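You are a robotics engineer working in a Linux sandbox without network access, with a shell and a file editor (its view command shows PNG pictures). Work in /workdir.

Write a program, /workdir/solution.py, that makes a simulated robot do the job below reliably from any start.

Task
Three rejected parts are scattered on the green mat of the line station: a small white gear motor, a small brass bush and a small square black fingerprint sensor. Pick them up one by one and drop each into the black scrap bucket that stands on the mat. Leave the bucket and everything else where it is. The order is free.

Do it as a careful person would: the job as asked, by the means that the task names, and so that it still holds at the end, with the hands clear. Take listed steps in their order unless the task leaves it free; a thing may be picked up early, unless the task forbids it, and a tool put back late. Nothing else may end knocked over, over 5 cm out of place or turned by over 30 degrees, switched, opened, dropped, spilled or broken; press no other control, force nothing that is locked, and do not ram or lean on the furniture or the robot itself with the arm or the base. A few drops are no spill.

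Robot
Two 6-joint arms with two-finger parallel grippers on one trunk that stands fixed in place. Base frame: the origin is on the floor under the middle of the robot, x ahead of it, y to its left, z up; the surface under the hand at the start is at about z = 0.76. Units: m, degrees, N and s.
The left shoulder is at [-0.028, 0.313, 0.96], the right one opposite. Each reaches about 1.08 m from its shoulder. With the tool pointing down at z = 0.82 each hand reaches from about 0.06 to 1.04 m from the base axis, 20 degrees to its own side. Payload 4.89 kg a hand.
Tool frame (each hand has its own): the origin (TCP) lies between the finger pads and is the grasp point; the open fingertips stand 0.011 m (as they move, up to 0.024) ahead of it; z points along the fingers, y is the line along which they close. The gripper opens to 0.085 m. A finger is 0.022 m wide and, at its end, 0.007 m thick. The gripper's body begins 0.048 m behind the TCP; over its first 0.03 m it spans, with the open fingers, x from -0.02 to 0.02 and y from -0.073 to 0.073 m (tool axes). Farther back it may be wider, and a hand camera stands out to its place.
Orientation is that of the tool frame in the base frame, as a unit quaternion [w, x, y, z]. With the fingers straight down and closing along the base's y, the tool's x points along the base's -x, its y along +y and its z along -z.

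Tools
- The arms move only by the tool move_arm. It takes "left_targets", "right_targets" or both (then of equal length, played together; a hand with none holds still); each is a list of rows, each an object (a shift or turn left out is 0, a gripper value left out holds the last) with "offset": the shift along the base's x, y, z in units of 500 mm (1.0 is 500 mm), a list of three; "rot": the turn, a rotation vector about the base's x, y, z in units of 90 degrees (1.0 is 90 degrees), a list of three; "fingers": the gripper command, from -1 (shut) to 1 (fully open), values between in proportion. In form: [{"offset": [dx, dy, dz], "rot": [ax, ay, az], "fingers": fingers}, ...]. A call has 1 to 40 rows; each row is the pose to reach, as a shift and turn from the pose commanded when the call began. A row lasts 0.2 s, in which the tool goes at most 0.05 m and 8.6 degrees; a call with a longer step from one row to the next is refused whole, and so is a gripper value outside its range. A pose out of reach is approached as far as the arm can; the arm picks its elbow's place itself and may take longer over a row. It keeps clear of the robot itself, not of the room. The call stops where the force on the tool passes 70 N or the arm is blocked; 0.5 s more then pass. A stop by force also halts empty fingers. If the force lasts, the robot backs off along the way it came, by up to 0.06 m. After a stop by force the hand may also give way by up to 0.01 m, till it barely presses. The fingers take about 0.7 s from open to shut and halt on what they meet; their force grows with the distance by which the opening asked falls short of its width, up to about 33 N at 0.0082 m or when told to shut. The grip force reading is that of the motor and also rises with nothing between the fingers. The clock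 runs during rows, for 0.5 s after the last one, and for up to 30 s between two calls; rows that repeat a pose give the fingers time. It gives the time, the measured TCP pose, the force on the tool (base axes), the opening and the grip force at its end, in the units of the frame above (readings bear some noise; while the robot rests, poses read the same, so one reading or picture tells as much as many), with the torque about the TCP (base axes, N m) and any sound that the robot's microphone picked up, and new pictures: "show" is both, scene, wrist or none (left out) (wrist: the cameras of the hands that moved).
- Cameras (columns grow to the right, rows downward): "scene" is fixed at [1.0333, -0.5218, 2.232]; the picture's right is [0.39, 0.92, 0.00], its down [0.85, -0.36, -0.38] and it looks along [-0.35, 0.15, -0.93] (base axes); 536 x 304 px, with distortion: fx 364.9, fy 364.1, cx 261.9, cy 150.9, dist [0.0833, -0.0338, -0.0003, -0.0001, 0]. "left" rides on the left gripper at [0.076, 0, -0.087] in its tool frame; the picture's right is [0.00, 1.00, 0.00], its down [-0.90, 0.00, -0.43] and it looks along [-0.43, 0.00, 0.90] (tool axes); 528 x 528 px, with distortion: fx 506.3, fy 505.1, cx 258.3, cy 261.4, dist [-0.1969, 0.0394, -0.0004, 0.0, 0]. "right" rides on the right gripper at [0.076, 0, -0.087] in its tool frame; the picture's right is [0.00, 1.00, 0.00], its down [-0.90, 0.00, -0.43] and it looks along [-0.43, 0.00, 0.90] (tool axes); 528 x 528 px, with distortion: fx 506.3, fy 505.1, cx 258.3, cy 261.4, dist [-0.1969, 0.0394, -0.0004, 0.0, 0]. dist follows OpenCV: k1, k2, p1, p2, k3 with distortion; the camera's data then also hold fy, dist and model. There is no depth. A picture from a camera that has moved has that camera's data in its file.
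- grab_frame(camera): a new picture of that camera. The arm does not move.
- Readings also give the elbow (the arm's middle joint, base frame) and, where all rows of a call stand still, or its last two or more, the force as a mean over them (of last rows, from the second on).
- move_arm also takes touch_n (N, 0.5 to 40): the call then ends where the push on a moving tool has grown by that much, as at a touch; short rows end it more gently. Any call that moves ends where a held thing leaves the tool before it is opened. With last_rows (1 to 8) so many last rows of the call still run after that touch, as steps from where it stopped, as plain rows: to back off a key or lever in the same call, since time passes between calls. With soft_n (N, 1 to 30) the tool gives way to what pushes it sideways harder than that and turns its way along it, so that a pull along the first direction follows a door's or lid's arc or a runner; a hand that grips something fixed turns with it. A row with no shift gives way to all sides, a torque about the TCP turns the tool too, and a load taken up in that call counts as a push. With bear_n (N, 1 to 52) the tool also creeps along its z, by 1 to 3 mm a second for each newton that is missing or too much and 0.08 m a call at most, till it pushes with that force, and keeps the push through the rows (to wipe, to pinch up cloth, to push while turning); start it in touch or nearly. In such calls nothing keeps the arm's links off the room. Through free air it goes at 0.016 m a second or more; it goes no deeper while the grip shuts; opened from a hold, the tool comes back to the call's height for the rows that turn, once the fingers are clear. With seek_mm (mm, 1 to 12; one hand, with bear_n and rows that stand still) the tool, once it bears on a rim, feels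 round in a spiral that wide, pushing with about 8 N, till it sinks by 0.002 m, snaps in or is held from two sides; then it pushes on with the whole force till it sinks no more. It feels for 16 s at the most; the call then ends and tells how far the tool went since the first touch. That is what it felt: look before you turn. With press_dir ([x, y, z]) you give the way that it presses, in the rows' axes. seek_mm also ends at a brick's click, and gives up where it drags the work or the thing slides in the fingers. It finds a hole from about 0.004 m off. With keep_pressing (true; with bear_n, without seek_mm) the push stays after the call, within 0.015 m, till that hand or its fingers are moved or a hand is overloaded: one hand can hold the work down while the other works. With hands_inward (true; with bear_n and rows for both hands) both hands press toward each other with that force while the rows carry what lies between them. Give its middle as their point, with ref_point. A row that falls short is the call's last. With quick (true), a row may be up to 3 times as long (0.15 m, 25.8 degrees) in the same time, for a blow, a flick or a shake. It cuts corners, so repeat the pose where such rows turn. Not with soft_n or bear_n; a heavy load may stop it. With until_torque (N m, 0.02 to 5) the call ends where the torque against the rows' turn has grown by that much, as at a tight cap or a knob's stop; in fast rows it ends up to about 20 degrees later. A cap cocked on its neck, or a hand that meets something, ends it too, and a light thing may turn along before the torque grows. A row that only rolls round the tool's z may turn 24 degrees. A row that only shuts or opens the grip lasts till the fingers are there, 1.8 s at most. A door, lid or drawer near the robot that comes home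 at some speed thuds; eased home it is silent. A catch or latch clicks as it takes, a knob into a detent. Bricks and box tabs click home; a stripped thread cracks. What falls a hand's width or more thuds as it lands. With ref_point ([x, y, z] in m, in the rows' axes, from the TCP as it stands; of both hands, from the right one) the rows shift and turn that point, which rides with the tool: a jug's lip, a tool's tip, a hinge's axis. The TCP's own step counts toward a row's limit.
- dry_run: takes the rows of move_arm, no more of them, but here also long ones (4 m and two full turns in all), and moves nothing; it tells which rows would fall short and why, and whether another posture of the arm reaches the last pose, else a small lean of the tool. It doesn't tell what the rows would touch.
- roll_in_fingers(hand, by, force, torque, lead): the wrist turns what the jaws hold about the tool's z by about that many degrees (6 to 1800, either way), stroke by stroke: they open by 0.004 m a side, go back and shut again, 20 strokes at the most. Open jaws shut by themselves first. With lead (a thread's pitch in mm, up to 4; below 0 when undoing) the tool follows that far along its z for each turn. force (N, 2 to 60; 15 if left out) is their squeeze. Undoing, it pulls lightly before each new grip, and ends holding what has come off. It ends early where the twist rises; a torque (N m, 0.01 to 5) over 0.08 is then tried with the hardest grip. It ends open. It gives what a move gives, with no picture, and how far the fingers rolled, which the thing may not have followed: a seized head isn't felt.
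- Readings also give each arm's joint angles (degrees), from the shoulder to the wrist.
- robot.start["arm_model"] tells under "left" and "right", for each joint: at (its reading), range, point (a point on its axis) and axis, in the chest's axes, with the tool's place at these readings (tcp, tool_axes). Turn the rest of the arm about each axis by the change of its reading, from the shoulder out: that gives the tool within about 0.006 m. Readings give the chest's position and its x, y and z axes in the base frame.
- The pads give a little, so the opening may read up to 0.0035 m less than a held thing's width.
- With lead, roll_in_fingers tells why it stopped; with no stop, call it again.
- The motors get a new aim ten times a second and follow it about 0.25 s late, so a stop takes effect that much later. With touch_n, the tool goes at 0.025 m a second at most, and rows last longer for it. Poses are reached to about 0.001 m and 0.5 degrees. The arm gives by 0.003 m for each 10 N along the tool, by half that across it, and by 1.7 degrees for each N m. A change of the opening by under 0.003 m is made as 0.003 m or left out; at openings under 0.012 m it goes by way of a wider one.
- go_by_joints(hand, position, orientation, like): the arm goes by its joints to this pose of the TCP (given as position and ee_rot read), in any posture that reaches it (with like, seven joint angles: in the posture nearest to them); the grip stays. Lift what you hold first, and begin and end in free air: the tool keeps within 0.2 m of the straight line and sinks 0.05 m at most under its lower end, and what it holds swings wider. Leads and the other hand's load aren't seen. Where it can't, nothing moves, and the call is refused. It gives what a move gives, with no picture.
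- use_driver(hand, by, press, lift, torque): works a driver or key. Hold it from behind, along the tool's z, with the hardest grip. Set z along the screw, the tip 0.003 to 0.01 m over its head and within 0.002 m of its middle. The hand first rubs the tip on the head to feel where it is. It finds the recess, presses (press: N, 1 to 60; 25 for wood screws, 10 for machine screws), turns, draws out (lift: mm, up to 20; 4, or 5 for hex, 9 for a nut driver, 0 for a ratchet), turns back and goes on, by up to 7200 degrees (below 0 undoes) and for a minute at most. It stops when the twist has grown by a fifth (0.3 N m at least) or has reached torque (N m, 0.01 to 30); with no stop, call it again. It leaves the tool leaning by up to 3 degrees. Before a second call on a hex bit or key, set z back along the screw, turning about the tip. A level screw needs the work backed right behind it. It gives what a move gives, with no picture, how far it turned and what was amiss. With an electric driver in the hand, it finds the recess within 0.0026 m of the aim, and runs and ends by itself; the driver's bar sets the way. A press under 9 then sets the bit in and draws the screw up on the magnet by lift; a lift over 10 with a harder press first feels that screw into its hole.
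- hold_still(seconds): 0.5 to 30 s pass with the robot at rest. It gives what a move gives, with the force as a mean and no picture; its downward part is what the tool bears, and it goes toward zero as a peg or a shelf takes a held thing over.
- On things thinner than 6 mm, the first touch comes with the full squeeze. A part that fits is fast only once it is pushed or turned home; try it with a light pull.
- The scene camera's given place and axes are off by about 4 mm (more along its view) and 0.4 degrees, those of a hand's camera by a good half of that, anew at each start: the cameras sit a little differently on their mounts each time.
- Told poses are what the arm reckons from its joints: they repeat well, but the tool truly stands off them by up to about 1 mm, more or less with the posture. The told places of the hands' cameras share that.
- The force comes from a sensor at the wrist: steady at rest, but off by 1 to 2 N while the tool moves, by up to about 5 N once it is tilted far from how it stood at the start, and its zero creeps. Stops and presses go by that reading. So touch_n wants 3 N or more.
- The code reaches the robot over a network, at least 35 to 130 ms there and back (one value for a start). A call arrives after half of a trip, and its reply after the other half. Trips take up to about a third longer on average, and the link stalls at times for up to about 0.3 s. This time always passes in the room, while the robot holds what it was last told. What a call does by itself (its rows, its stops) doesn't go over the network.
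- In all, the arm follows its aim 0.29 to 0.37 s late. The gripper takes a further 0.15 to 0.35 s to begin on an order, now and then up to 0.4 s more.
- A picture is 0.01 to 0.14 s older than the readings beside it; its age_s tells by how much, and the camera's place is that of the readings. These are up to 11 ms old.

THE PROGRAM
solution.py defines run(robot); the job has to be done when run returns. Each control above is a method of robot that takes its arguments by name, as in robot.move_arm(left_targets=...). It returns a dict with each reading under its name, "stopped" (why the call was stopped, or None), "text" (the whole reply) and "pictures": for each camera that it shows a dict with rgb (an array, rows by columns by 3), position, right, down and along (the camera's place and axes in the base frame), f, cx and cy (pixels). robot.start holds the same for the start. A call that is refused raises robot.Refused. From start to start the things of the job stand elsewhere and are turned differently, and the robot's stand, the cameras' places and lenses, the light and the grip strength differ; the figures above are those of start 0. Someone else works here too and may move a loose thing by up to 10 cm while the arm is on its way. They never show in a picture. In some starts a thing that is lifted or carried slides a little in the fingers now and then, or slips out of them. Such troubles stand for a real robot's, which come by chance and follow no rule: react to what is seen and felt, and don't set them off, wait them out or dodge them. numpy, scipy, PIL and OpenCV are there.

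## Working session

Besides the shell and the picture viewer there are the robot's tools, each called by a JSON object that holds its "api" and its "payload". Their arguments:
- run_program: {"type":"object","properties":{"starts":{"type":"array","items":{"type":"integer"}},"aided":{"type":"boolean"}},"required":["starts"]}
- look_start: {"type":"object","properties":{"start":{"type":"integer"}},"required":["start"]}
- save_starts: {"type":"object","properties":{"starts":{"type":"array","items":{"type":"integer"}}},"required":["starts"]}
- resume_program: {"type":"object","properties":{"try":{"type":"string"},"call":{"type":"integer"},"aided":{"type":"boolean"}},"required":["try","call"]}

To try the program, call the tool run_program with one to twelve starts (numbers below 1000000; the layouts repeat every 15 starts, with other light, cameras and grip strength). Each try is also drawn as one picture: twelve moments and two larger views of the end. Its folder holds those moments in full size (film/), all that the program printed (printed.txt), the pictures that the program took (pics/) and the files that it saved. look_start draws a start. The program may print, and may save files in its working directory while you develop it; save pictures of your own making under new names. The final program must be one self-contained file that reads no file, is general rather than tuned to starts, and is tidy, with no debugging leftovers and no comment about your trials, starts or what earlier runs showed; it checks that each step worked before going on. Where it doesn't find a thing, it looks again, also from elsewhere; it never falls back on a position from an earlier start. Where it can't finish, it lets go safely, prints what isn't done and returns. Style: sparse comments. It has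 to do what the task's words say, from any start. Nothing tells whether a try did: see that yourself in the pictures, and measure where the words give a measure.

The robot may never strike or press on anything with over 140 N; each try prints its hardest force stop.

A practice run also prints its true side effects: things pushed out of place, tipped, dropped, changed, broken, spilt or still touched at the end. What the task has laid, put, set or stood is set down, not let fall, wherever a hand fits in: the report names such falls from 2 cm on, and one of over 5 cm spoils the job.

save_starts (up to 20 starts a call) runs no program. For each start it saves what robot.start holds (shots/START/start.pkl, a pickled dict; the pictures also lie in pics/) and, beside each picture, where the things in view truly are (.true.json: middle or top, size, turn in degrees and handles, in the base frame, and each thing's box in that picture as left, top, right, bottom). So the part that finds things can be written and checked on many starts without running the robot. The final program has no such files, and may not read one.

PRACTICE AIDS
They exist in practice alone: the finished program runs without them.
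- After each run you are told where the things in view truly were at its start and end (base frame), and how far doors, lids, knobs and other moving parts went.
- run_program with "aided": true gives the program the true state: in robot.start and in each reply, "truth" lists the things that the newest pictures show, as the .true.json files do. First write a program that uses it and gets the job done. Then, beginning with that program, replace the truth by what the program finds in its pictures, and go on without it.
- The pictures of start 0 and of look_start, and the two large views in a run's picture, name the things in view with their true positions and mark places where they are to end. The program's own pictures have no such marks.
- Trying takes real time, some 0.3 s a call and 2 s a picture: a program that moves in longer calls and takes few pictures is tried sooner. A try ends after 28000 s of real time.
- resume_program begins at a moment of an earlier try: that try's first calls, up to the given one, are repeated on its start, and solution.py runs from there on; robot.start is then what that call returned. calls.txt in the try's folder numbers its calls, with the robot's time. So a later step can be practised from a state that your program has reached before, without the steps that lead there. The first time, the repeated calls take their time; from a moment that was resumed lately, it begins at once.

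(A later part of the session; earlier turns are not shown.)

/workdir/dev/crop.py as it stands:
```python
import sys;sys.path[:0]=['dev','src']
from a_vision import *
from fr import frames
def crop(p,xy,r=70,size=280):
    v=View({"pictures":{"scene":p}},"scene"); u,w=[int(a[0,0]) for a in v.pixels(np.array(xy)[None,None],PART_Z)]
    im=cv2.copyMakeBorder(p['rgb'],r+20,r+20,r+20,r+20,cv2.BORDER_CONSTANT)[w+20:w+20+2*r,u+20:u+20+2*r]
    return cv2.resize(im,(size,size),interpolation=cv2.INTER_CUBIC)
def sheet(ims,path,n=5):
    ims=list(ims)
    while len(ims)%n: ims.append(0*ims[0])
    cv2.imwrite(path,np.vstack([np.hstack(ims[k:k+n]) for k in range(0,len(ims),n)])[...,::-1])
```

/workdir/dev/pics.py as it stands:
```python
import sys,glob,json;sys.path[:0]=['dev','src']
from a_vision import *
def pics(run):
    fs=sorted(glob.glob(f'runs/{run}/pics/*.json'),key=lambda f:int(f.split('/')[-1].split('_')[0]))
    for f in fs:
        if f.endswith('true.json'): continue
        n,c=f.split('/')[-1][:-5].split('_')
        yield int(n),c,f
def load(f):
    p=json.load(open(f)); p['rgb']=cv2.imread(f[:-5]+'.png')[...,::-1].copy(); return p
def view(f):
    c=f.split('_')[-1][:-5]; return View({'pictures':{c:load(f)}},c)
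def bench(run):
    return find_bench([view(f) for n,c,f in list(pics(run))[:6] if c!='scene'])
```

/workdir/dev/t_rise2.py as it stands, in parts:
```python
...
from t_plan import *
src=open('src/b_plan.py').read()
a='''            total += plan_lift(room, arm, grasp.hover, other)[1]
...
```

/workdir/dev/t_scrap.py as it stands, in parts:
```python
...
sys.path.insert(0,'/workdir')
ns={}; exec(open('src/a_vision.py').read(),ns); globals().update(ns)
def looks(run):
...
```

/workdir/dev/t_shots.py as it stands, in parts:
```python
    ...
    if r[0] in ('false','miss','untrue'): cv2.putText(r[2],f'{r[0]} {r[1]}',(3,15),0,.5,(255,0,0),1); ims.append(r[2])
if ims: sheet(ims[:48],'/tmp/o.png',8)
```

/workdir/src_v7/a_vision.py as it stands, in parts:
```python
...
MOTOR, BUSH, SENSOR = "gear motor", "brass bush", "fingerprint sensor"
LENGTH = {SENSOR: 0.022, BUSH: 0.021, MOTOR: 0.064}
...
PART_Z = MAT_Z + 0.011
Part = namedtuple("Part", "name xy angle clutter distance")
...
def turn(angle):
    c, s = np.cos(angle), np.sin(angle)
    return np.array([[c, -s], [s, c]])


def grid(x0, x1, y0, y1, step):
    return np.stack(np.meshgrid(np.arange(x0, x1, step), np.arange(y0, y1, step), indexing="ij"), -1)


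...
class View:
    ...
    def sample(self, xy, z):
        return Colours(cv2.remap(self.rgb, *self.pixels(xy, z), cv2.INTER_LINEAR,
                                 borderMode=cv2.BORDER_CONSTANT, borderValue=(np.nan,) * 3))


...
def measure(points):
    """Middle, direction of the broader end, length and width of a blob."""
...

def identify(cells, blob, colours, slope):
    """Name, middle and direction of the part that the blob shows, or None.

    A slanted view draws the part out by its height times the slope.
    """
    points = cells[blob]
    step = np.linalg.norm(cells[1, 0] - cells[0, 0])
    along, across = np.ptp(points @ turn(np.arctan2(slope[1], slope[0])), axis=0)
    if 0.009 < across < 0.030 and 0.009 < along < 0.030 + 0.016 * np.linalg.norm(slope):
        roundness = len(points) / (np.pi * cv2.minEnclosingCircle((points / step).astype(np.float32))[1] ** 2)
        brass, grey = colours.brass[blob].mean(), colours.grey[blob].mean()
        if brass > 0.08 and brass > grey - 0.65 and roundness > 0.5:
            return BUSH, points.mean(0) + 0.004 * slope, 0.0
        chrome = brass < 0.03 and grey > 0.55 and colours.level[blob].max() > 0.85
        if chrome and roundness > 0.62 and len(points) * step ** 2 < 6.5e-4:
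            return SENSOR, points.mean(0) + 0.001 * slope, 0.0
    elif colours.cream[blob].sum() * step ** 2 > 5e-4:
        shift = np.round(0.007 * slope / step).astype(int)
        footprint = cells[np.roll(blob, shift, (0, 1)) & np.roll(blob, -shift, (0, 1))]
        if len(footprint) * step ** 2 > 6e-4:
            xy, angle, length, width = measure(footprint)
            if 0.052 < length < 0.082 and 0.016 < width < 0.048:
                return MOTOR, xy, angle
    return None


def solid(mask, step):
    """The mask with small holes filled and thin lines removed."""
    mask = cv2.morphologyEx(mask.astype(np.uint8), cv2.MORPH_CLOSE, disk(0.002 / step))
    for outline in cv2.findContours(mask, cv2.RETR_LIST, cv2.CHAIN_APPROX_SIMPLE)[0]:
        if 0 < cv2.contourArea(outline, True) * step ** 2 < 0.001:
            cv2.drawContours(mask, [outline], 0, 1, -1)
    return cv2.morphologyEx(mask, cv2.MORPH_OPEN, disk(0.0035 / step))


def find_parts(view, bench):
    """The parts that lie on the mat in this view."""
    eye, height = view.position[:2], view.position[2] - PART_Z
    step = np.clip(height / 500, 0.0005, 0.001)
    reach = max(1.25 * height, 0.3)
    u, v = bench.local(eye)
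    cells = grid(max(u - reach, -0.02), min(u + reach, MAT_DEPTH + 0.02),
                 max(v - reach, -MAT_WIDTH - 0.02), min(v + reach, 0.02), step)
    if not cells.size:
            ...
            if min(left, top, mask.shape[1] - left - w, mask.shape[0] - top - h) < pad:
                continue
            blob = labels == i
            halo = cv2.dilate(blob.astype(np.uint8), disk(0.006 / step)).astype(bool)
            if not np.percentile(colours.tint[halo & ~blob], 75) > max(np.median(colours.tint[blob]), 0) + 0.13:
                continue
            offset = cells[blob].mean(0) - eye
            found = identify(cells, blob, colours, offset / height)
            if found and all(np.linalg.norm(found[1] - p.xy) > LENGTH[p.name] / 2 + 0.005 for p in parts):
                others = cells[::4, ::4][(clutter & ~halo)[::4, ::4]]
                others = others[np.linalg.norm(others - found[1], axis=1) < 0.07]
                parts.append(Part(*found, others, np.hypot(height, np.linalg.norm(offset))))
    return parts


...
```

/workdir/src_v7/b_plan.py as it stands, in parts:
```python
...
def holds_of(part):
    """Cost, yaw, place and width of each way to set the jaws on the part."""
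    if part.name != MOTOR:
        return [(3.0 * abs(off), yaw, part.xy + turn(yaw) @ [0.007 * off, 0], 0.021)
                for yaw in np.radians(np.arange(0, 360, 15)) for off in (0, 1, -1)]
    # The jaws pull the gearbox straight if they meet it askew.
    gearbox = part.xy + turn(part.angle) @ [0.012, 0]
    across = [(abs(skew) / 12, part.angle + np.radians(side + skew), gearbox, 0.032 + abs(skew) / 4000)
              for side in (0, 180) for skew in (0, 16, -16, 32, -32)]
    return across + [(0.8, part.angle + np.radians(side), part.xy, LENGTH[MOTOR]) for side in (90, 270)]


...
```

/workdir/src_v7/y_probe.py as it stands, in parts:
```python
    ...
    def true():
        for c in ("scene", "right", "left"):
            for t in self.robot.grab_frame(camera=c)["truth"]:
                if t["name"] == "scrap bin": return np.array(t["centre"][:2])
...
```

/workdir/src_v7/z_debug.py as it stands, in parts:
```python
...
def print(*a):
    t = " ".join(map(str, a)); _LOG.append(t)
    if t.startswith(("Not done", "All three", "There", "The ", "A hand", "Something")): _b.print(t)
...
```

```bash
cd /workdir && sed -n 150,221p /tmp/o.txt | cut -c1-150; cat > /tmp/t2.py <<'E'
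import sys;sys.path[:0]=['dev','src']
from pics import *
from crop import crop,sheet
run='031_start6011'
F={n:f for n,c,f in pics(run) if n}
ims=[]
for n in (252,258,268,272,289,294,295,322,326,334,338,342,409,417,425,493,505,509):
    im=crop(load(F[n]),(0.565,-0.01),70,250); cv2.putText(im,str(n),(3,15),0,.5,(255,0,0),1); ims.append(im)
sheet(ims,'/tmp/o.png',6)
E
python3 /tmp/t2.py
```

```text
629 left [0.334 0.296 1.247] [ 0.33 -0.7  -0.63] [('gear ', [0.571, -0.013], 131)]
632 right [ 0.658 -0.35   1.212] [ 0.43  0.   -0.9 ] []
636 right [ 0.657 -0.59   1.212] [ 0.43 -0.   -0.9 ] []
640 right [ 0.657 -0.83   1.211] [ 0.43 -0.   -0.9 ] []
644 right [ 0.348 -0.899  1.212] [ 0.43 -0.   -0.9 ] []
648 right [ 0.348 -0.651  1.212] [ 0.43  0.   -0.9 ] []
652 right [ 0.348 -0.37   1.212] [ 0.43  0.   -0.9 ] []
656 right [ 0.348 -0.1    1.212] [ 0.43 -0.   -0.9 ] [('gear ', [0.566, 0.006], -163)]
660 right [ 0.594 -0.092  1.201] [-0.15  0.53 -0.84] []
664 right [ 0.595 -0.091  1.137] [-0.16  0.53 -0.84] []
668 right [ 0.594 -0.091  1.074] [-0.15  0.53 -0.84] [('gear ', [0.555, 0.014], 115)]
672 right [ 0.595 -0.092  1.01 ] [-0.16  0.53 -0.83] [('brass', [0.548, 0.021], 0)]
676 right [ 0.594 -0.091  0.948] [-0.15  0.53 -0.84] [('brass', [0.543, 0.035], 0)]
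680 right [ 0.729 -0.623  1.241] [-0.    0.43 -0.9 ] []
685 right [ 0.729 -0.052  1.242] [ 0.   -0.43 -0.9 ] []
689 right [ 0.482 -0.194  1.242] [ 0.38 -0.21 -0.9 ] []
693 right [ 0.482 -0.48   1.242] [ 0.37  0.22 -0.9 ] []
697 right [ 0.357 -0.829  1.327] [ 0.44  0.   -0.9 ] []
1753 right [ 0.547 -0.068  0.966] [ 0.08  0.42 -0.9 ] []
1757 right [ 0.729 -0.621  1.242] [ 0.    0.43 -0.9 ] []
1762 right [ 0.729 -0.05   1.242] [ 0.01 -0.43 -0.9 ] []
1766 right [ 0.482 -0.193  1.242] [ 0.37 -0.21 -0.9 ] []
1770 right [ 0.482 -0.478  1.243] [ 0.37  0.21 -0.9 ] []
1774 right [ 0.358 -0.83   1.326] [ 0.44 -0.   -0.9 ] []
1778 right [ 0.356 -0.47   1.327] [ 0.43  0.   -0.9 ] []
1783 left [ 0.356 -0.109  1.326] [ 0.44 -0.01 -0.9 ] []
1784 right [ 0.26  -0.891  1.256] [ 0.5   0.5  -0.71] []
1788 right [ 0.658 -0.09   1.211] [ 0.43 -0.   -0.9 ] []
1789 left [0.334 0.295 1.248] [ 0.33 -0.69 -0.64] [('gear ', [0.571, -0.013], 130)]
1792 right [ 0.657 -0.35   1.212] [ 0.43  0.   -0.9 ] []
1796 right [ 0.658 -0.59   1.212] [ 0.43  0.   -0.9 ] []
1800 right [ 0.657 -0.829  1.212] [ 0.44  0.   -0.9 ] []
1804 right [ 0.347 -0.9    1.212] [ 0.43 -0.   -0.9 ] []
1808 right [ 0.349 -0.651  1.212] [ 0.43  0.01 -0.9 ] []
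1812 right [ 0.346 -0.369  1.212] [ 0.43 -0.   -0.9 ] []
1816 right [ 0.348 -0.1    1.212] [ 0.43  0.   -0.9 ] [('gear ', [0.566, 0.006], -163)]
1820 right [ 0.602 -0.114  1.188] [-0.19  0.63 -0.75] []
1824 right [ 0.602 -0.113  1.124] [-0.19  0.63 -0.75] []
1828 right [ 0.602 -0.113  1.06 ] [-0.19  0.63 -0.75] [('brass', [0.55, 0.022], 0)]
1832 right [ 0.603 -0.113  0.996] [-0.2   0.63 -0.75] [('brass', [0.545, 0.031], 0)]
1836 right [ 0.602 -0.113  0.933] [-0.19  0.63 -0.75] []
1840 right [ 0.729 -0.623  1.242] [-0.    0.43 -0.9 ] []
1845 right [ 0.728 -0.051  1.242] [ 0.   -0.43 -0.9 ] []
1849 right [ 0.481 -0.195  1.241] [ 0.37 -0.21 -0.9 ] []
1853 right [ 0.48  -0.48   1.242] [ 0.37  0.21 -0.9 ] []
1857 right [ 0.358 -0.83   1.327] [ 0.43  0.   -0.9 ] []
1861 right [ 0.358 -0.469  1.327] [ 0.43 -0.   -0.9 ] []
1866 left [ 0.357 -0.11   1.327] [ 0.43  0.   -0.9 ] []
1867 right [ 0.259 -0.891  1.255] [ 0.5   0.51 -0.7 ] []
1871 right [ 0.658 -0.09   1.212] [ 0.43 -0.   -0.9 ] []
1872 left [0.335 0.295 1.247] [ 0.32 -0.7  -0.64] [('gear ', [0.571, -0.013], 131)]
1875 right [ 0.658 -0.351  1.213] [ 0.42  0.01 -0.91] []
1879 right [ 0.658 -0.59   1.211] [ 0.43  0.   -0.9 ] []
1883 right [ 0.657 -0.829  1.212] [ 0.43 -0.01 -0.9 ] []
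1887 right [ 0.348 -0.9    1.212] [ 0.43 -0.   -0.9 ] []
1891 right [ 0.348 -0.649  1.212] [ 0.43  0.   -0.9 ] []
1895 right [ 0.348 -0.371  1.212] [ 0.42  0.01 -0.91] []
1899 right [ 0.347 -0.1    1.212] [ 0.43 -0.   -0.9 ] [('gear ', [0.565, 0.006], -163)]
1903 right [ 0.595 -0.092  1.2  ] [-0.16  0.53 -0.83] []
1907 right [ 0.595 -0.092  1.138] [-0.16  0.53 -0.83] []
1911 right [ 0.595 -0.091  1.074] [-0.16  0.53 -0.83] []
1915 right [ 0.595 -0.091  1.01 ] [-0.16  0.53 -0.83] [('brass', [0.541, 0.026], 0)]
1919 right [ 0.594 -0.091  0.947] [-0.15  0.53 -0.84] [('brass', [0.538, 0.036], 0), ('gear ', [0.566, 0.016], 246)]
1923 right [ 0.52  -0.089  1.2  ] [ 0.22  0.51 -0.83] []
1927 right [ 0.52  -0.088  1.14 ] [ 0.22  0.51 -0.83] []
1931 right [ 0.52  -0.089  1.078] [ 0.22  0.51 -0.83] []
1935 right [ 0.52  -0.089  1.017] [ 0.22  0.51 -0.83] [('gear ', [0.562, 0.015], 248)]
1939 right [ 0.521 -0.089  0.956] [ 0.22  0.51 -0.83] [('gear ', [0.561, 0.015], 249)]
1945 right [ 0.524 -0.084  0.889] [ 0.19  0.52 -0.83] []
1951 right [ 0.526 -0.079  0.862] [ 0.19  0.52 -0.83] []
1957 right [ 0.702 -0.408  1.212] [ 0.15  0.4  -0.9 ] []
1963 right [ 0.634 -0.33   1.212] [ 0.43 -0.03 -0.9 ] []Traceback (most recent call last):
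  File "/tmp/t2.py", line 8, in <module>
    im=crop(load(F[n]),(0.565,-0.01),70,250); cv2.putText(im,str(n),(3,15),0,.5,(255,0,0),1); ims.append(im)
  File "/workdir/dev/crop.py", line 7, in crop
    return cv2.resize(im,(size,size),interpolation=cv2.INTER_CUBIC)
           ~~~~~~~~~~^^^^^^^^^^^^^^^^^^^^^^^^^^^^^^^^^^^^^^^^^^^^^^
cv2.error: OpenCV(4.12.0) /io/opencv/modules/imgproc/src/resize.cpp:4208: error: (-215:Assertion failed) !ssize.empty() in function 'resize'
```

View /tmp/o.png

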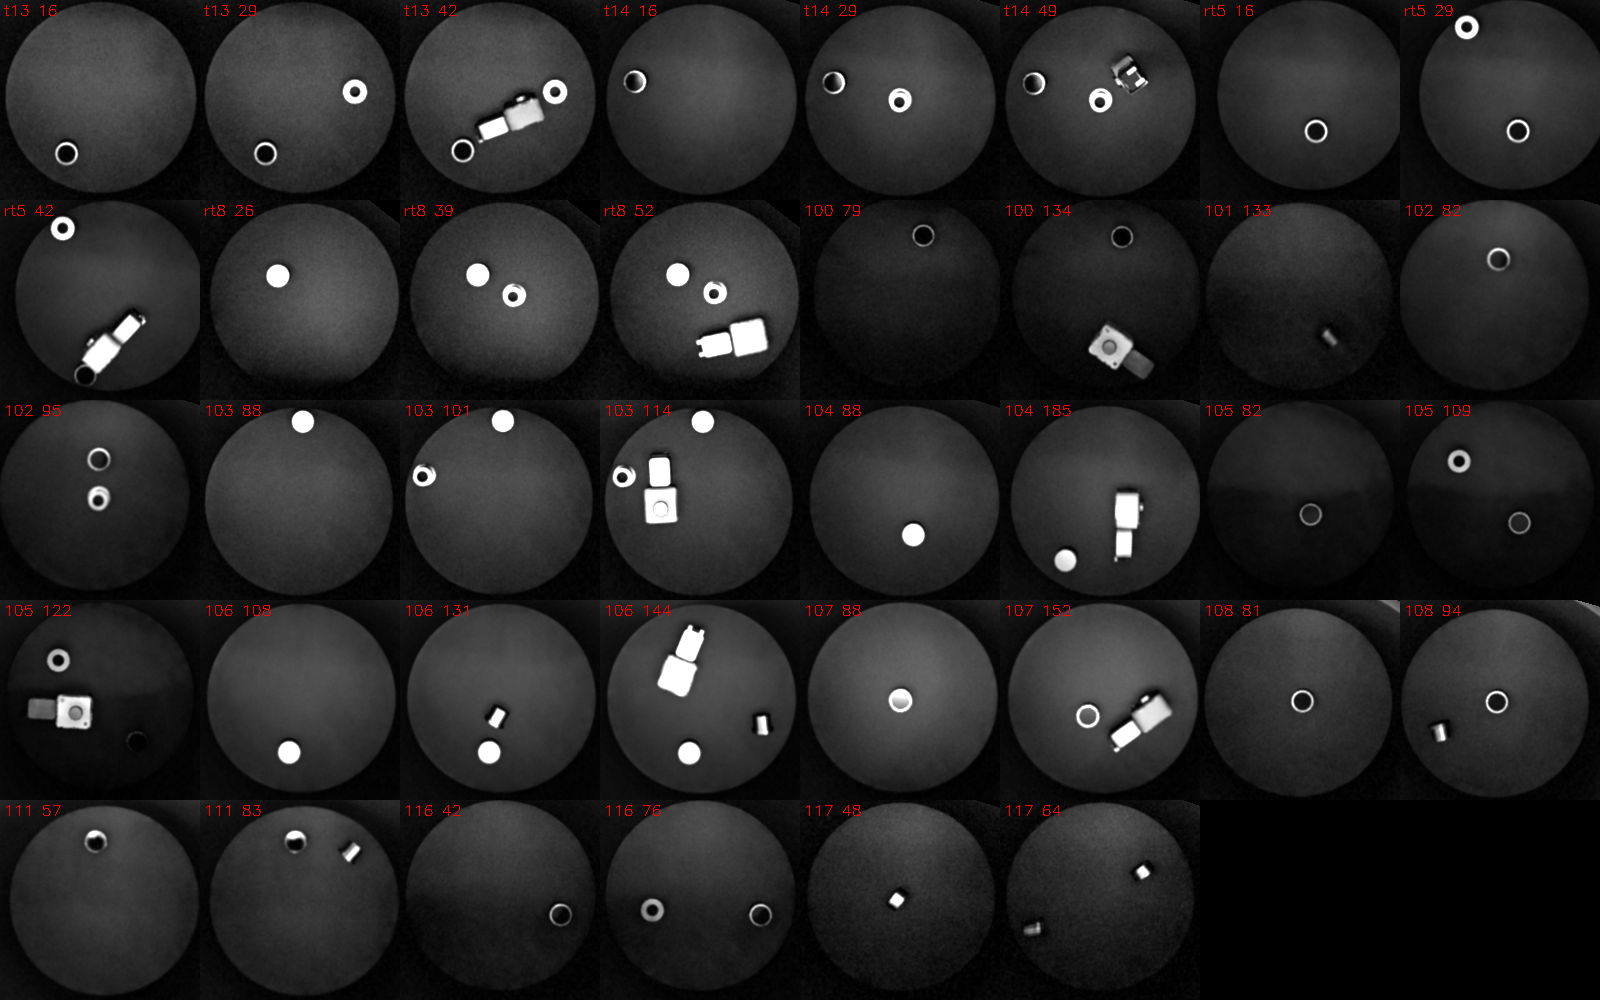

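```bash
cd /workdir && cat > /tmp/t2.py <<'E'
import sys;sys.path[:0]=['dev','src']
from pics import *
from crop import crop,sheet
run='031_start6011'
F={n:f for n,c,f in pics(run) if n}
ims=[]
for n in (240,258,268,272,289,294,295,322,326,334,338,342,409,417,425,493,505,509,1923,1931,1939,1945,1951,1957):
    try: im=crop(load(F[n]),(0.555,-0.005),80,250)
    except Exception as e: continue
    cv2.putText(im,str(n),(3,15),0,.5,(255,0,0),1); ims.append(im)
sheet(ims,'/tmp/o.png',6)
E
python3 /tmp/t2.py; python3 - <<'E'
import json
for c in ('left','right'):
    print(json.dumps(json.load(open(f'/workdir/shots/0/pics/000_{c}.true.json'))['things'])[:1500])
E
```

```text
[{"name": "gear motor", "centre": [0.573, -0.024, 0.771], "size": [0.032, 0.064, 0.022], "yaw": 173.0, "tilt": 0, "foot_top_z": [0.76, 0.782], "box": [231, 230, 284, 260]}, {"name": "scrap bin", "centre": [0.786, -0.401, 0.895], "size": [0.24, 0.24, 0.27], "yaw": 80.0, "tilt": 0, "foot_top_z": [0.76, 1.03], "box": [-30, 311, 74, 526]}, {"name": "brass bush", "centre": [0.471, -0.403, 0.768], "size": [0.021, 0.021, 0.016], "yaw": -132.0, "tilt": 0, "foot_top_z": [0.76, 0.776], "box": [-29, 163, -18, 181]}, {"name": "fingerprint sensor", "centre": [0.605, -0.629, 0.766], "size": [0.022, 0.022, 0.012], "yaw": -73.0, "tilt": 0, "foot_top_z": [0.76, 0.772]}]
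[{"name": "gear motor", "centre": [0.573, -0.024, 0.771], "size": [0.032, 0.064, 0.022], "yaw": 173.0, "tilt": 0, "foot_top_z": [0.76, 0.782], "box": [513, 250, 547, 277]}, {"name": "scrap bin", "centre": [0.786, -0.401, 0.895], "size": [0.24, 0.24, 0.27], "yaw": 80.0, "tilt": 0, "foot_top_z": [0.76, 1.03], "box": [177, 328, 396, 548]}, {"name": "brass bush", "centre": [0.471, -0.403, 0.768], "size": [0.021, 0.021, 0.016], "yaw": -132.0, "tilt": 0, "foot_top_z": [0.76, 0.776], "box": [272, 180, 289, 198]}, {"name": "fingerprint sensor", "centre": [0.605, -0.629, 0.766], "size": [0.022, 0.022, 0.012], "yaw": -73.0, "tilt": 0, "foot_top_z": [0.76, 0.772], "box": [111, 272, 129, 289]}]
```

View /tmp/o.png

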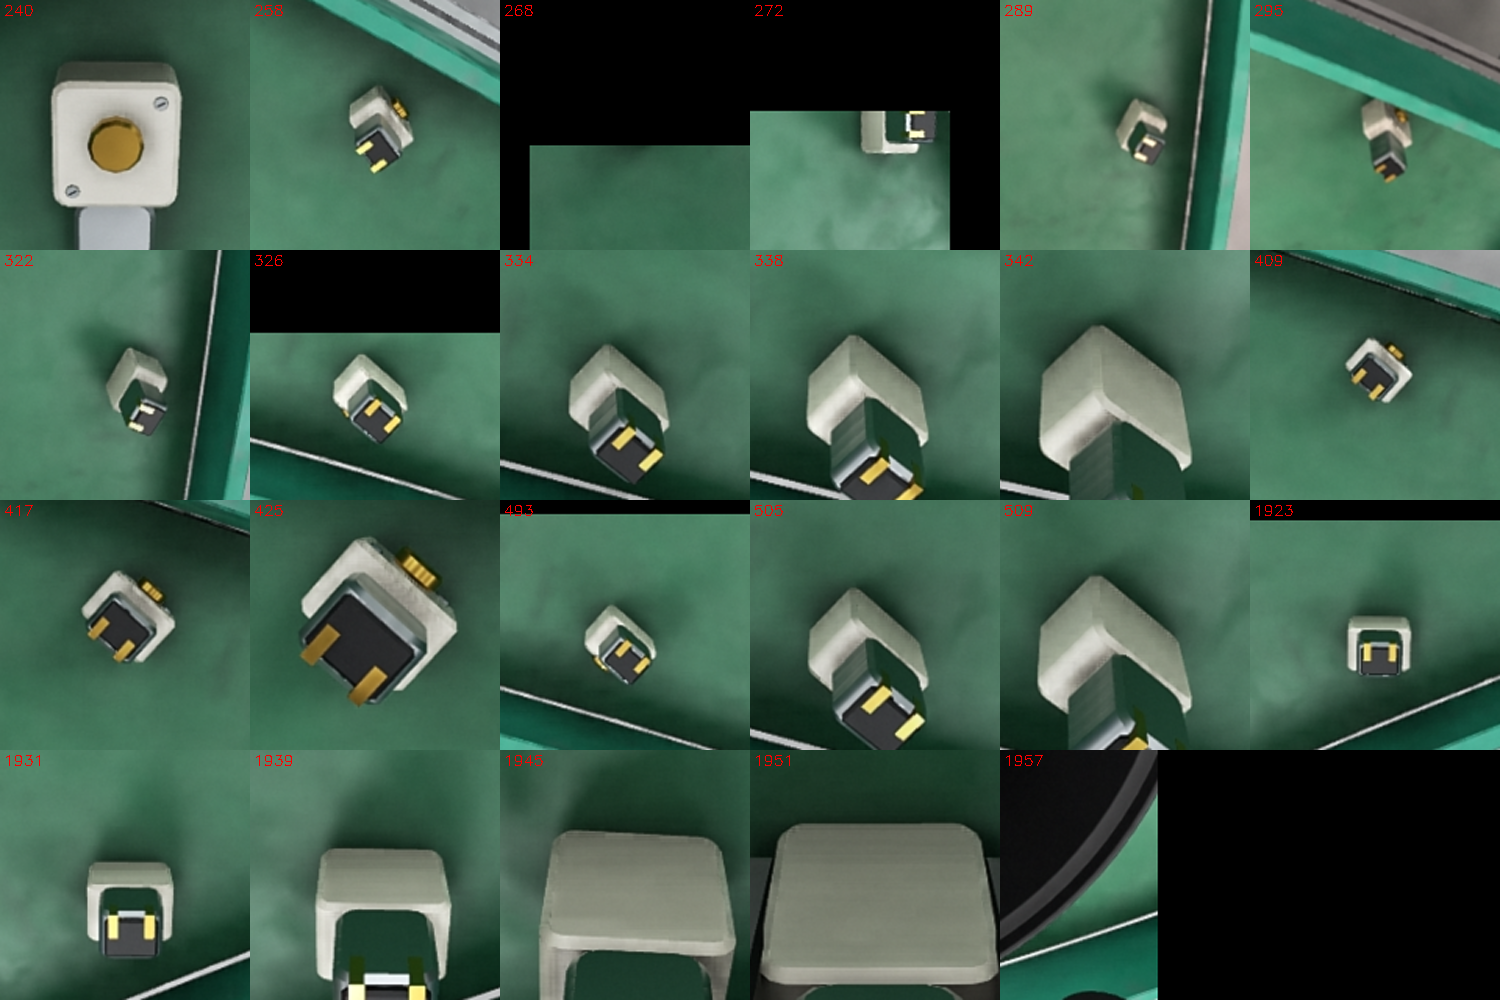

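```bash
cd /workdir && python3 - <<'E'
import re
p='src/a_vision.py'; s=open(p).read()
old=s[s.index('def identify('):s.index('def solid(')]
new='''def identify(cells, blob, colours, slope):
    """Name, middle and direction (None if any will do) of the part that the blob shows, or None.

    A slanted view draws the part out by its height times the slope.
    """
    points = cells[blob]
    step, slant = np.linalg.norm(cells[1, 0] - cells[0, 0]), np.linalg.norm(slope)
    sight = turn(np.arctan2(slope[1], slope[0]))
    along, across = np.ptp(points @ sight, axis=0)
    if 0.009 < across < 0.030 and 0.009 < along < 0.030 + 0.016 * slant:
        roundness = len(points) / (np.pi * cv2.minEnclosingCircle((points / step).astype(np.float32))[1] ** 2)
        brass, grey = colours.brass[blob].mean(), colours.grey[blob].mean()
        if brass > 0.08 and brass > grey - 0.65 and roundness > 0.5:
            return BUSH, points.mean(0) + 0.004 * slope, None
        chrome = brass < 0.03 and grey > 0.55 and colours.level[blob].max() > 0.85
        if chrome and roundness > 0.62 and len(points) * step ** 2 < 6.5e-4:
            return SENSOR, points.mean(0) + 0.001 * slope, None
        return None
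    if colours.cream[blob].sum() * step ** 2 > 5e-4:
        shift = np.round(0.007 * slope / step).astype(int)
        footprint = cells[np.roll(blob, shift, (0, 1)) & np.roll(blob, -shift, (0, 1))]
        if len(footprint) * step ** 2 > 6e-4:
            xy, angle, length, width = measure(footprint)
            if 0.052 < length < 0.082 and 0.016 < width < 0.048:
                return MOTOR, xy, angle
    # A motor that fell may stand on end, with its gearbox on the side nearest the camera.
    gearbox = cells[blob & colours.cream & ~colours.brass] @ sight
    if len(gearbox) * step ** 2 > 2e-4 and 0.021 < across < 0.05 and along < 0.045 + 0.1 * slant:
        near = np.min(points @ sight[:, 0])
        return MOTOR, sight @ [near + 0.015 + 0.011 * slant, np.percentile(gearbox[:, 1], [2, 98]).mean()], None
    return None


'''
s=s.replace(old,new); open(p,'w').write(s)
E
cat > /tmp/t3.py <<'E'
import sys;sys.path[:0]=['dev','src']
from pics import *
run='031_start6011'; b=bench(run)
seen=[]
for n,c,f in pics(run):
    if c=='scene' or not 255<n<1952: continue
    p=json.load(open(f)); key=np.r_[p['position'],p['right']]
    if any(np.abs(k-key).max()<.012 for k in seen): continue
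    seen.append(key); v=view(f)
    if not v.sample(np.array([.56,0])+grid(-.02,.02,-.02,.02,.005),PART_Z).seen.all(): continue
    P=find_parts(v,b)
    print(n,c,np.round(p['position'],3),[(q.name[:5],q.xy.round(3).tolist(),q.angle and round(np.degrees(q.angle))) for q in P])
E
python3 /tmp/t3.py
```

```text
258 right [0.49  0.101 1.211] [('gear ', [0.554, 0.001], None)]
259 left [0.334 0.295 1.247] [('gear ', [0.571, -0.013], 131)]
263 right [ 0.728 -0.622  1.241] []
289 left [ 0.356 -0.11   1.327] [('gear ', [0.554, 0.005], None)]
322 right [ 0.348 -0.1    1.212] [('gear ', [0.566, 0.007], -163)]
326 right [ 0.602 -0.113  1.188] [('gear ', [0.557, 0.002], None)]
330 right [ 0.602 -0.113  1.124] [('gear ', [0.557, 0.004], None)]
334 right [ 0.602 -0.113  1.06 ] [('gear ', [0.557, 0.004], None)]
338 right [ 0.602 -0.113  0.996] [('gear ', [0.556, 0.003], None)]
342 right [ 0.601 -0.114  0.933] [('gear ', [0.556, 0.005], None)]
346 right [ 0.73  -0.623  1.24 ] []
409 right [0.559 0.025 1.23 ] [('gear ', [0.555, 0.001], None)]
413 right [0.559 0.025 1.166] [('gear ', [0.555, 0.002], None)]
417 right [0.559 0.026 1.102] [('gear ', [0.555, 0.001], None)]
421 right [0.559 0.026 1.038] [('gear ', [0.555, 0.0], None)]
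425 right [0.559 0.025 0.974] [('gear ', [0.555, -0.0], None)]
493 right [ 0.597 -0.09   1.2  ] [('gear ', [0.556, 0.003], None)]
497 right [ 0.596 -0.09   1.137] [('gear ', [0.557, 0.002], None)]
501 right [ 0.596 -0.091  1.074] [('gear ', [0.557, 0.003], None)]
505 right [ 0.597 -0.09   1.01 ] [('brass', [0.541, 0.025], None), ('gear ', [0.557, 0.004], None)]
509 right [ 0.596 -0.09   0.948] [('brass', [0.538, 0.036], None), ('gear ', [0.557, 0.003], None)]
576 right [0.554 0.053 1.221] [('gear ', [0.555, -0.0], None)]
580 right [0.554 0.053 1.158] [('gear ', [0.555, -0.0], None)]
584 right [0.553 0.053 1.094] [('gear ', [0.555, -0.001], None)]
588 right [0.553 0.052 1.032] [('gear ', [0.555, -0.0], None)]
592 right [0.553 0.053 0.967] [('gear ', [0.555, -0.001], None)]
672 right [ 0.595 -0.092  1.01 ] [('gear ', [0.557, 0.004], None)]
846 right [ 0.503 -0.106  1.189] [('gear ', [0.559, 0.006], None)]
850 right [ 0.503 -0.106  1.127] [('gear ', [0.559, 0.007], None)]
854 right [ 0.502 -0.106  1.065] [('gear ', [0.559, 0.006], None)]
858 right [ 0.502 -0.106  1.002] [('gear ', [0.562, 0.014], 246)]
862 right [ 0.503 -0.106  0.942] [('gear ', [0.558, 0.004], None)]
929 right [ 0.593 -0.092  1.201] [('gear ', [0.557, 0.003], None)]
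933 right [ 0.594 -0.092  1.138] [('gear ', [0.556, 0.002], None)]
937 right [ 0.594 -0.091  1.074] []
945 right [ 0.595 -0.092  0.947] [('brass', [0.538, 0.036], None), ('gear ', [0.564, 0.015], 247)]
950 right [0.566 0.02  1.229] [('gear ', [0.554, 0.002], None)]
954 right [0.567 0.02  1.168] [('gear ', [0.555, 0.002], None)]
958 right [0.567 0.02  1.106] [('gear ', [0.555, 0.001], None)]
962 right [0.567 0.02  1.044] [('gear ', [0.554, 0.001], None)]
966 right [0.567 0.02  0.983] [('gear ', [0.554, 0.001], None)]
1034 right [ 0.604 -0.113  1.188] [('gear ', [0.556, 0.002], None)]
1038 right [ 0.604 -0.113  1.124] [('gear ', [0.557, 0.003], None)]
1042 right [ 0.604 -0.112  1.06 ] [('gear ', [0.557, 0.004], None)]
1046 right [ 0.604 -0.112  0.997] [('gear ', [0.557, 0.003], None)]
1050 right [ 0.603 -0.113  0.932] [('gear ', [0.555, 0.005], None)]
1305 right [ 0.551 -0.007  1.235] [('gear ', [0.554, 0.003], None)]
1309 right [ 0.551 -0.006  0.984] [('gear ', [0.555, 0.003], None)]
1571 right [ 0.486 -0.121  1.048] [('gear ', [0.563, 0.014], 245)]
1575 right [ 0.485 -0.12   0.985] [('gear ', [0.559, 0.005], None)]
1579 right [ 0.485 -0.12   0.923] [('gear ', [0.558, 0.005], None)]
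1662 right [ 0.604 -0.112  0.932] [('gear ', [0.555, 0.005], None)]
1749 right [ 0.571 -0.081  0.957] [('gear ', [0.557, 0.004], None)]
1753 right [ 0.547 -0.068  0.966] [('gear ', [0.558, 0.006], None)]
1923 right [ 0.52  -0.089  1.2  ] [('gear ', [0.559, 0.007], None)]
1927 right [ 0.52  -0.088  1.14 ] [('gear ', [0.559, 0.007], None)]
1931 right [ 0.52  -0.089  1.078] [('gear ', [0.559, 0.007], None)]
1935 right [ 0.52  -0.089  1.017] [('gear ', [0.562, 0.015], 248)]
1939 right [ 0.521 -0.089  0.956] [('gear ', [0.561, 0.015], 249)]
1945 right [ 0.524 -0.084  0.889] [('gear ', [0.558, 0.007], None)]
1951 right [ 0.526 -0.079  0.862] []
```

```bash
cd /workdir && nproc && cat > dev/t_stand.py <<'E'
import sys,os,pickle;sys.path[:0]=['dev','src']
from pics import *
from crop import crop,sheet
from multiprocessing import Pool
cv2.setNumThreads(1)
def one(run):
    out=[];cnt=0
    try: b=bench(run)
    except Exception: return 0,[]
    if b is None: return 0,[]
    seen=[]
    for n,c,f in pics(run):
        if c=='scene': continue
        p=json.load(open(f)); key=np.r_[p['position'],p['right']]
        if any(np.abs(k-key).max()<.012 for k in seen): continue
        seen.append(key); v=view(f); cnt+=1
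        P=find_parts(v,b)
        for q in P:
            if q.name==MOTOR and q.angle is None:
                try: im=crop(v.picture,q.xy,int(min(120,.05*506/q.distance)),160)
                except Exception: im=np.zeros((160,160,3),np.uint8)
                out.append((run,n,c,q.xy,q.distance,sum(r.name==MOTOR for r in P),im))
    return cnt,out
runs=[r for r in sorted(os.listdir('runs')) if r!='031_start6011' and glob.fnmatch.fnmatch(r,sys.argv[1] if len(sys.argv)>1 else '*')]
with Pool(2) as pool: R=pool.map(one,runs,1)
print(len(runs),'runs',sum(r[0] for r in R),'views',sum(len(r[1]) for r in R),'upright')
R=sum([r[1] for r in R],[]); pickle.dump(R,open('/tmp/stand.pkl','wb'))
ims=[]
for run,n,c,xy,d,k,im in R:
    im=im.copy(); cv2.putText(im,f"{run.replace('start','')} {n}{c[0]}",(2,12),0,.42,(255,0,0),1); cv2.putText(im,f"d{d:.2f} k{k}",(2,155),0,.42,(255,255,0),1); ims.append(im)
if ims: sheet(ims[:70],'/tmp/o.png',10)
E
time python3 dev/t_stand.py
```

```text
2
146 runs 3488 views 13 upright
real	4m44.120s
user	8m37.383s
sys	0m29.523s
```

View /tmp/o.png

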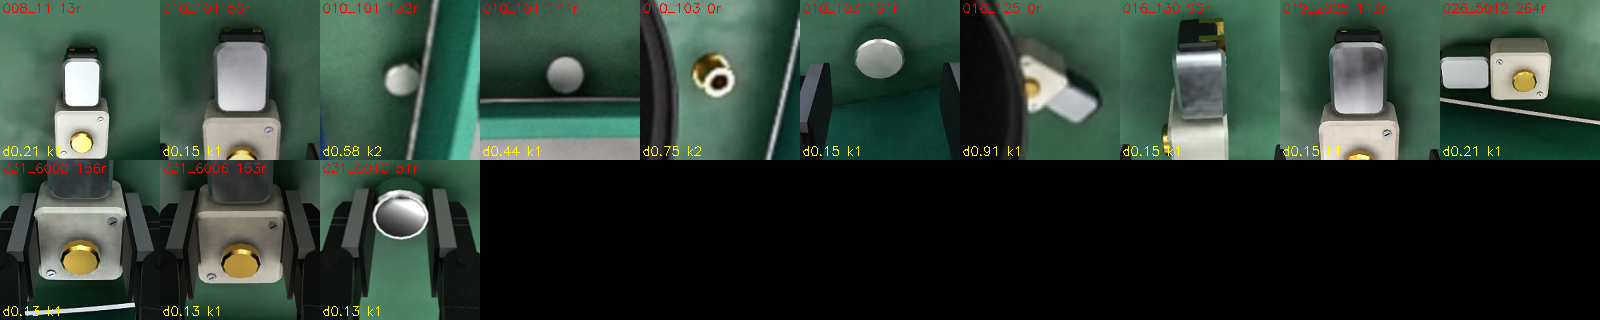

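```bash
cd /workdir && cat > /tmp/t4.py <<'E'
import sys,pickle;sys.path[:0]=['dev','src']
import a_vision
from pics import *
_id=a_vision.identify
def idf(cells,blob,colours,slope):
    r=_id(cells,blob,colours,slope)
    if r and r[0]==MOTOR and r[2] is None:
        step=np.linalg.norm(cells[1,0]-cells[0,0]); sight=turn(np.arctan2(slope[1],slope[0]))
        print('   ',tag,'area %d cream %d slant %.2f'%(blob.sum()*step**2*1e6,(blob&colours.cream&~colours.brass).sum()*step**2*1e6,np.linalg.norm(slope)),(np.ptp(cells[blob]@sight,axis=0)*1000).round())
    return r
a_vision.identify=idf
for run,n,c,*_ in pickle.load(open('/tmp/stand.pkl','rb')):
    tag=f'F {run} {n}'; find_parts(view(f'runs/{run}/pics/{n:03d}_{c}.json'),bench(run))
run='031_start6011'; b=bench(run); F={n:f for n,c,f in pics(run) if n}
for n in (258,289,326,334,338,342,409,417,425,493,505,509,576,584,592,846,862,950,966,1305,1309,1579,1749,1753,1923,1931):
    tag=f'T {n}'; find_parts(view(F[n]),b)
E
python3 /tmp/t4.py
```

```text
    F 008_start11 13 area 2473 cream 1371 slant 0.55 [100.  35.]
    F 010_start101 56 area 2500 cream 1149 slant 0.60 [99. 35.]
    F 010_start101 132 area 838 cream 298 slant 0.86 [47. 32.]
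    F 010_start101 144 area 856 cream 285 slant 0.11 [38. 47.]
    F 010_start103 0 area 845 cream 444 slant 0.71 [34. 30.]
    F 010_start103 164 area 586 cream 374 slant 0.81 [33. 32.]
    F 016_start125 0 area 1303 cream 639 slant 0.95 [56. 41.]
    F 016_start130 96 area 2271 cream 1366 slant 1.01 [96. 33.]
    F 019_start2025 143 area 2756 cream 1109 slant 0.59 [93. 49.]
    F 026_start5012 264 area 1255 cream 983 slant 0.62 [38. 39.]
    F 031_start6000 156 area 1548 cream 892 slant 0.78 [45. 48.]
    F 031_start6006 153 area 1339 cream 773 slant 0.82 [47. 36.]
    F 031_start6010 51 area 508 cream 223 slant 0.72 [22. 37.]
    T 258 area 1246 cream 595 slant 0.28 [50. 36.]
    T 258 area 794 cream 543 slant 0.27 [38. 35.]
    T 289 area 1211 cream 697 slant 0.42 [52. 39.]
    T 289 area 593 cream 514 slant 0.41 [32. 37.]
    T 326 area 1167 cream 548 slant 0.31 [47. 39.]
    T 334 area 579 cream 562 slant 0.42 [30. 37.]
    T 338 area 857 cream 730 slant 0.54 [36. 39.]
    T 338 area 732 cream 695 slant 0.54 [34. 37.]
    T 342 area 1021 cream 1003 slant 0.77 [42. 39.]
    T 409 area 986 cream 433 slant 0.06 [34. 37.]
    T 409 area 712 cream 421 slant 0.05 [33. 36.]
    T 417 area 1039 cream 438 slant 0.08 [37. 38.]
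    T 417 area 992 cream 431 slant 0.08 [36. 38.]
    T 425 area 1188 cream 490 slant 0.14 [42. 40.]
    T 425 area 566 cream 411 slant 0.10 [25. 37.]
    T 493 area 1052 cream 471 slant 0.24 [42. 38.]
    T 493 area 734 cream 421 slant 0.24 [31. 37.]
    T 505 area 541 cream 525 slant 0.41 [29. 35.]
    T 509 area 850 cream 782 slant 0.56 [36. 39.]
    T 509 area 774 cream 759 slant 0.56 [36. 38.]
    T 576 area 1068 cream 514 slant 0.12 [37. 38.]
    T 576 area 999 cream 504 slant 0.12 [36. 37.]
    T 584 area 1157 cream 535 slant 0.17 [42. 39.]
    T 584 area 758 cream 509 slant 0.16 [33. 39.]
    T 592 area 1487 cream 515 slant 0.31 [55. 41.]
    T 592 area 923 cream 504 slant 0.27 [35. 41.]
    T 846 area 1146 cream 550 slant 0.30 [36. 35.]
    T 846 area 1026 cream 507 slant 0.30 [34. 34.]
    T 862 area 926 cream 742 slant 0.69 [33. 36.]
    T 862 area 778 cream 679 slant 0.69 [27. 36.]
    T 950 area 999 cream 428 slant 0.05 [34. 37.]
    T 950 area 922 cream 422 slant 0.05 [34. 36.]
    T 966 area 1167 cream 460 slant 0.13 [40. 38.]
    T 966 area 1097 cream 453 slant 0.12 [38. 37.]
    T 1305 area 912 cream 387 slant 0.02 [31. 36.]
    T 1305 area 859 cream 381 slant 0.02 [30. 36.]
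    T 1309 area 955 cream 295 slant 0.04 [30. 37.]
    T 1309 area 914 cream 292 slant 0.04 [30. 36.]
    T 1579 area 1416 cream 1079 slant 0.94 [52. 46.]
    T 1579 area 1121 cream 985 slant 0.94 [39. 37.]
    T 1749 area 651 cream 641 slant 0.44 [34. 40.]
    T 1753 area 1053 cream 521 slant 0.41 [51. 38.]
    T 1923 area 1045 cream 457 slant 0.24 [32. 36.]
    T 1923 area 926 cream 416 slant 0.24 [30. 34.]
    T 1931 area 1280 cream 553 slant 0.34 [41. 36.]
    T 1931 area 1180 cream 528 slant 0.34 [39. 35.]
```

```bash
cd /workdir && python3 - <<'E'
p='src/a_vision.py'; s=open(p).read()
s=s.replace("if len(gearbox) * step ** 2 > 2e-4 and 0.021 < across < 0.05 and along < 0.045 + 0.1 * slant:","if len(gearbox) * step ** 2 > 3.5e-4 and 0.021 < across < 0.05 and along < 0.06:")
s=s.replace("""            if found and all(np.linalg.norm(found[1] - p.xy) > LENGTH[p.name] / 2 + 0.005 for p in parts):
""","""            if found:
""")
s=s.replace("""                parts.append(Part(*found, others, np.hypot(height, np.linalg.norm(offset))))
    return parts
""","""                parts.append(Part(*found, others, np.hypot(height, np.linalg.norm(offset))))
    return distinct(parts)
""")
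s=s.replace('''def find_parts(view, bench):''','''def distinct(parts):
    """One part for each name and place; a motor on end is the least sure reading."""
    kept = []
    for part in sorted(parts, key=lambda p: p.name == MOTOR and p.angle is None):
        if all(part.name != p.name and np.linalg.norm(part.xy - p.xy) > LENGTH[p.name] / 2 + 0.005 for p in kept):
            kept.append(part)
    return kept


def find_parts(view, bench):''')
open(p,'w').write(s)
p='src/b_plan.py'; s=open(p).read()
s=s.replace("""    if part.name != MOTOR:
        return [(3.0 * abs(off), yaw, part.xy + turn(yaw) @ [0.007 * off, 0], 0.021)
""","""    if part.angle is None:
        return [(3.0 * abs(off), yaw, part.xy + turn(yaw) @ [0.007 * off, 0], 0.036 if part.name == MOTOR else 0.021)
""")
open(p,'w').write(s)
E
python3 /tmp/t3.py; grep -n "angle" src/z_debug.py
```

```text
258 right [0.49  0.101 1.211] [('gear ', [0.554, 0.001], None)]
259 left [0.334 0.295 1.247] [('gear ', [0.571, -0.013], 131)]
263 right [ 0.728 -0.622  1.241] []
289 left [ 0.356 -0.11   1.327] [('finge', [0.573, 0.013], None), ('gear ', [0.554, 0.005], None)]
322 right [ 0.348 -0.1    1.212] [('gear ', [0.566, 0.007], -163)]
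326 right [ 0.602 -0.113  1.188] [('gear ', [0.557, 0.002], None)]
330 right [ 0.602 -0.113  1.124] [('gear ', [0.557, 0.004], None)]
334 right [ 0.602 -0.113  1.06 ] [('gear ', [0.557, 0.004], None)]
338 right [ 0.602 -0.113  0.996] [('brass', [0.545, 0.031], None), ('gear ', [0.556, 0.003], None)]
342 right [ 0.601 -0.114  0.933] [('gear ', [0.556, 0.005], None)]
346 right [ 0.73  -0.623  1.24 ] []
409 right [0.559 0.025 1.23 ] [('gear ', [0.555, 0.001], None)]
413 right [0.559 0.025 1.166] [('gear ', [0.555, 0.002], None)]
417 right [0.559 0.026 1.102] [('gear ', [0.555, 0.001], None)]
421 right [0.559 0.026 1.038] [('gear ', [0.555, 0.0], None)]
425 right [0.559 0.025 0.974] [('gear ', [0.555, -0.0], None)]
493 right [ 0.597 -0.09   1.2  ] [('gear ', [0.556, 0.003], None)]
497 right [ 0.596 -0.09   1.137] [('gear ', [0.557, 0.002], None)]
501 right [ 0.596 -0.091  1.074] [('gear ', [0.557, 0.003], None)]
505 right [ 0.597 -0.09   1.01 ] [('brass', [0.541, 0.025], None), ('gear ', [0.557, 0.004], None)]
509 right [ 0.596 -0.09   0.948] [('brass', [0.538, 0.036], None), ('gear ', [0.557, 0.003], None)]
576 right [0.554 0.053 1.221] [('gear ', [0.555, -0.0], None)]
580 right [0.554 0.053 1.158] [('gear ', [0.555, -0.0], None)]
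584 right [0.553 0.053 1.094] [('gear ', [0.555, -0.001], None)]
588 right [0.553 0.052 1.032] [('gear ', [0.555, -0.0], None)]
592 right [0.553 0.053 0.967] [('gear ', [0.555, -0.001], None)]
672 right [ 0.595 -0.092  1.01 ] [('brass', [0.548, 0.021], None), ('gear ', [0.557, 0.004], None)]
846 right [ 0.503 -0.106  1.189] [('gear ', [0.559, 0.006], None)]
850 right [ 0.503 -0.106  1.127] [('gear ', [0.559, 0.007], None)]
854 right [ 0.502 -0.106  1.065] [('gear ', [0.559, 0.006], None)]
858 right [ 0.502 -0.106  1.002] [('gear ', [0.562, 0.014], 246)]
862 right [ 0.503 -0.106  0.942] [('gear ', [0.558, 0.004], None)]
929 right [ 0.593 -0.092  1.201] [('gear ', [0.557, 0.003], None)]
933 right [ 0.594 -0.092  1.138] [('gear ', [0.556, 0.002], None)]
937 right [ 0.594 -0.091  1.074] []
945 right [ 0.595 -0.092  0.947] [('brass', [0.538, 0.036], None), ('gear ', [0.564, 0.015], 247)]
950 right [0.566 0.02  1.229] [('gear ', [0.554, 0.002], None)]
954 right [0.567 0.02  1.168] [('gear ', [0.555, 0.002], None)]
958 right [0.567 0.02  1.106] [('gear ', [0.555, 0.001], None)]
962 right [0.567 0.02  1.044] [('gear ', [0.554, 0.001], None)]
966 right [0.567 0.02  0.983] [('gear ', [0.554, 0.001], None)]
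1034 right [ 0.604 -0.113  1.188] [('gear ', [0.556, 0.002], None)]
1038 right [ 0.604 -0.113  1.124] [('gear ', [0.557, 0.003], None)]
1042 right [ 0.604 -0.112  1.06 ] [('gear ', [0.557, 0.004], None)]
1046 right [ 0.604 -0.112  0.997] [('brass', [0.545, 0.031], None), ('gear ', [0.557, 0.003], None)]
1050 right [ 0.603 -0.113  0.932] [('gear ', [0.555, 0.005], None)]
1305 right [ 0.551 -0.007  1.235] [('gear ', [0.554, 0.003], None)]
1309 right [ 0.551 -0.006  0.984] []
1571 right [ 0.486 -0.121  1.048] [('gear ', [0.563, 0.014], 245)]
1575 right [ 0.485 -0.12   0.985] [('finge', [0.579, 0.035], None), ('gear ', [0.559, 0.005], None)]
1579 right [ 0.485 -0.12   0.923] [('gear ', [0.558, 0.005], None)]
1662 right [ 0.604 -0.112  0.932] [('gear ', [0.555, 0.005], None)]
1749 right [ 0.571 -0.081  0.957] [('brass', [0.555, 0.028], None), ('gear ', [0.557, 0.004], None)]
1753 right [ 0.547 -0.068  0.966] [('gear ', [0.558, 0.006], None)]
1923 right [ 0.52  -0.089  1.2  ] [('gear ', [0.559, 0.007], None)]
1927 right [ 0.52  -0.088  1.14 ] [('gear ', [0.559, 0.007], None)]
1931 right [ 0.52  -0.089  1.078] [('gear ', [0.559, 0.007], None)]
1935 right [ 0.52  -0.089  1.017] [('gear ', [0.562, 0.015], 248)]
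1939 right [ 0.521 -0.089  0.956] [('gear ', [0.561, 0.015], 249)]
1945 right [ 0.524 -0.084  0.889] [('gear ', [0.558, 0.007], None)]
1951 right [ 0.526 -0.079  0.862] []
50:_trace(Job, "note", lambda j, r: "; ".join(f"{n} {_err(j, n, j.seen[n].xy)} a{np.degrees(j.seen[n].angle):.0f} c{len(j.seen[n].clutter)}" for n in r))
52:_trace(Job, "survey", lambda j, r: r and f"{j.room.bench.origin.round(3)} {np.degrees(j.room.bench.angle):.1f} {_err(j, 'scrap bin', j.room.bucket)}")
```

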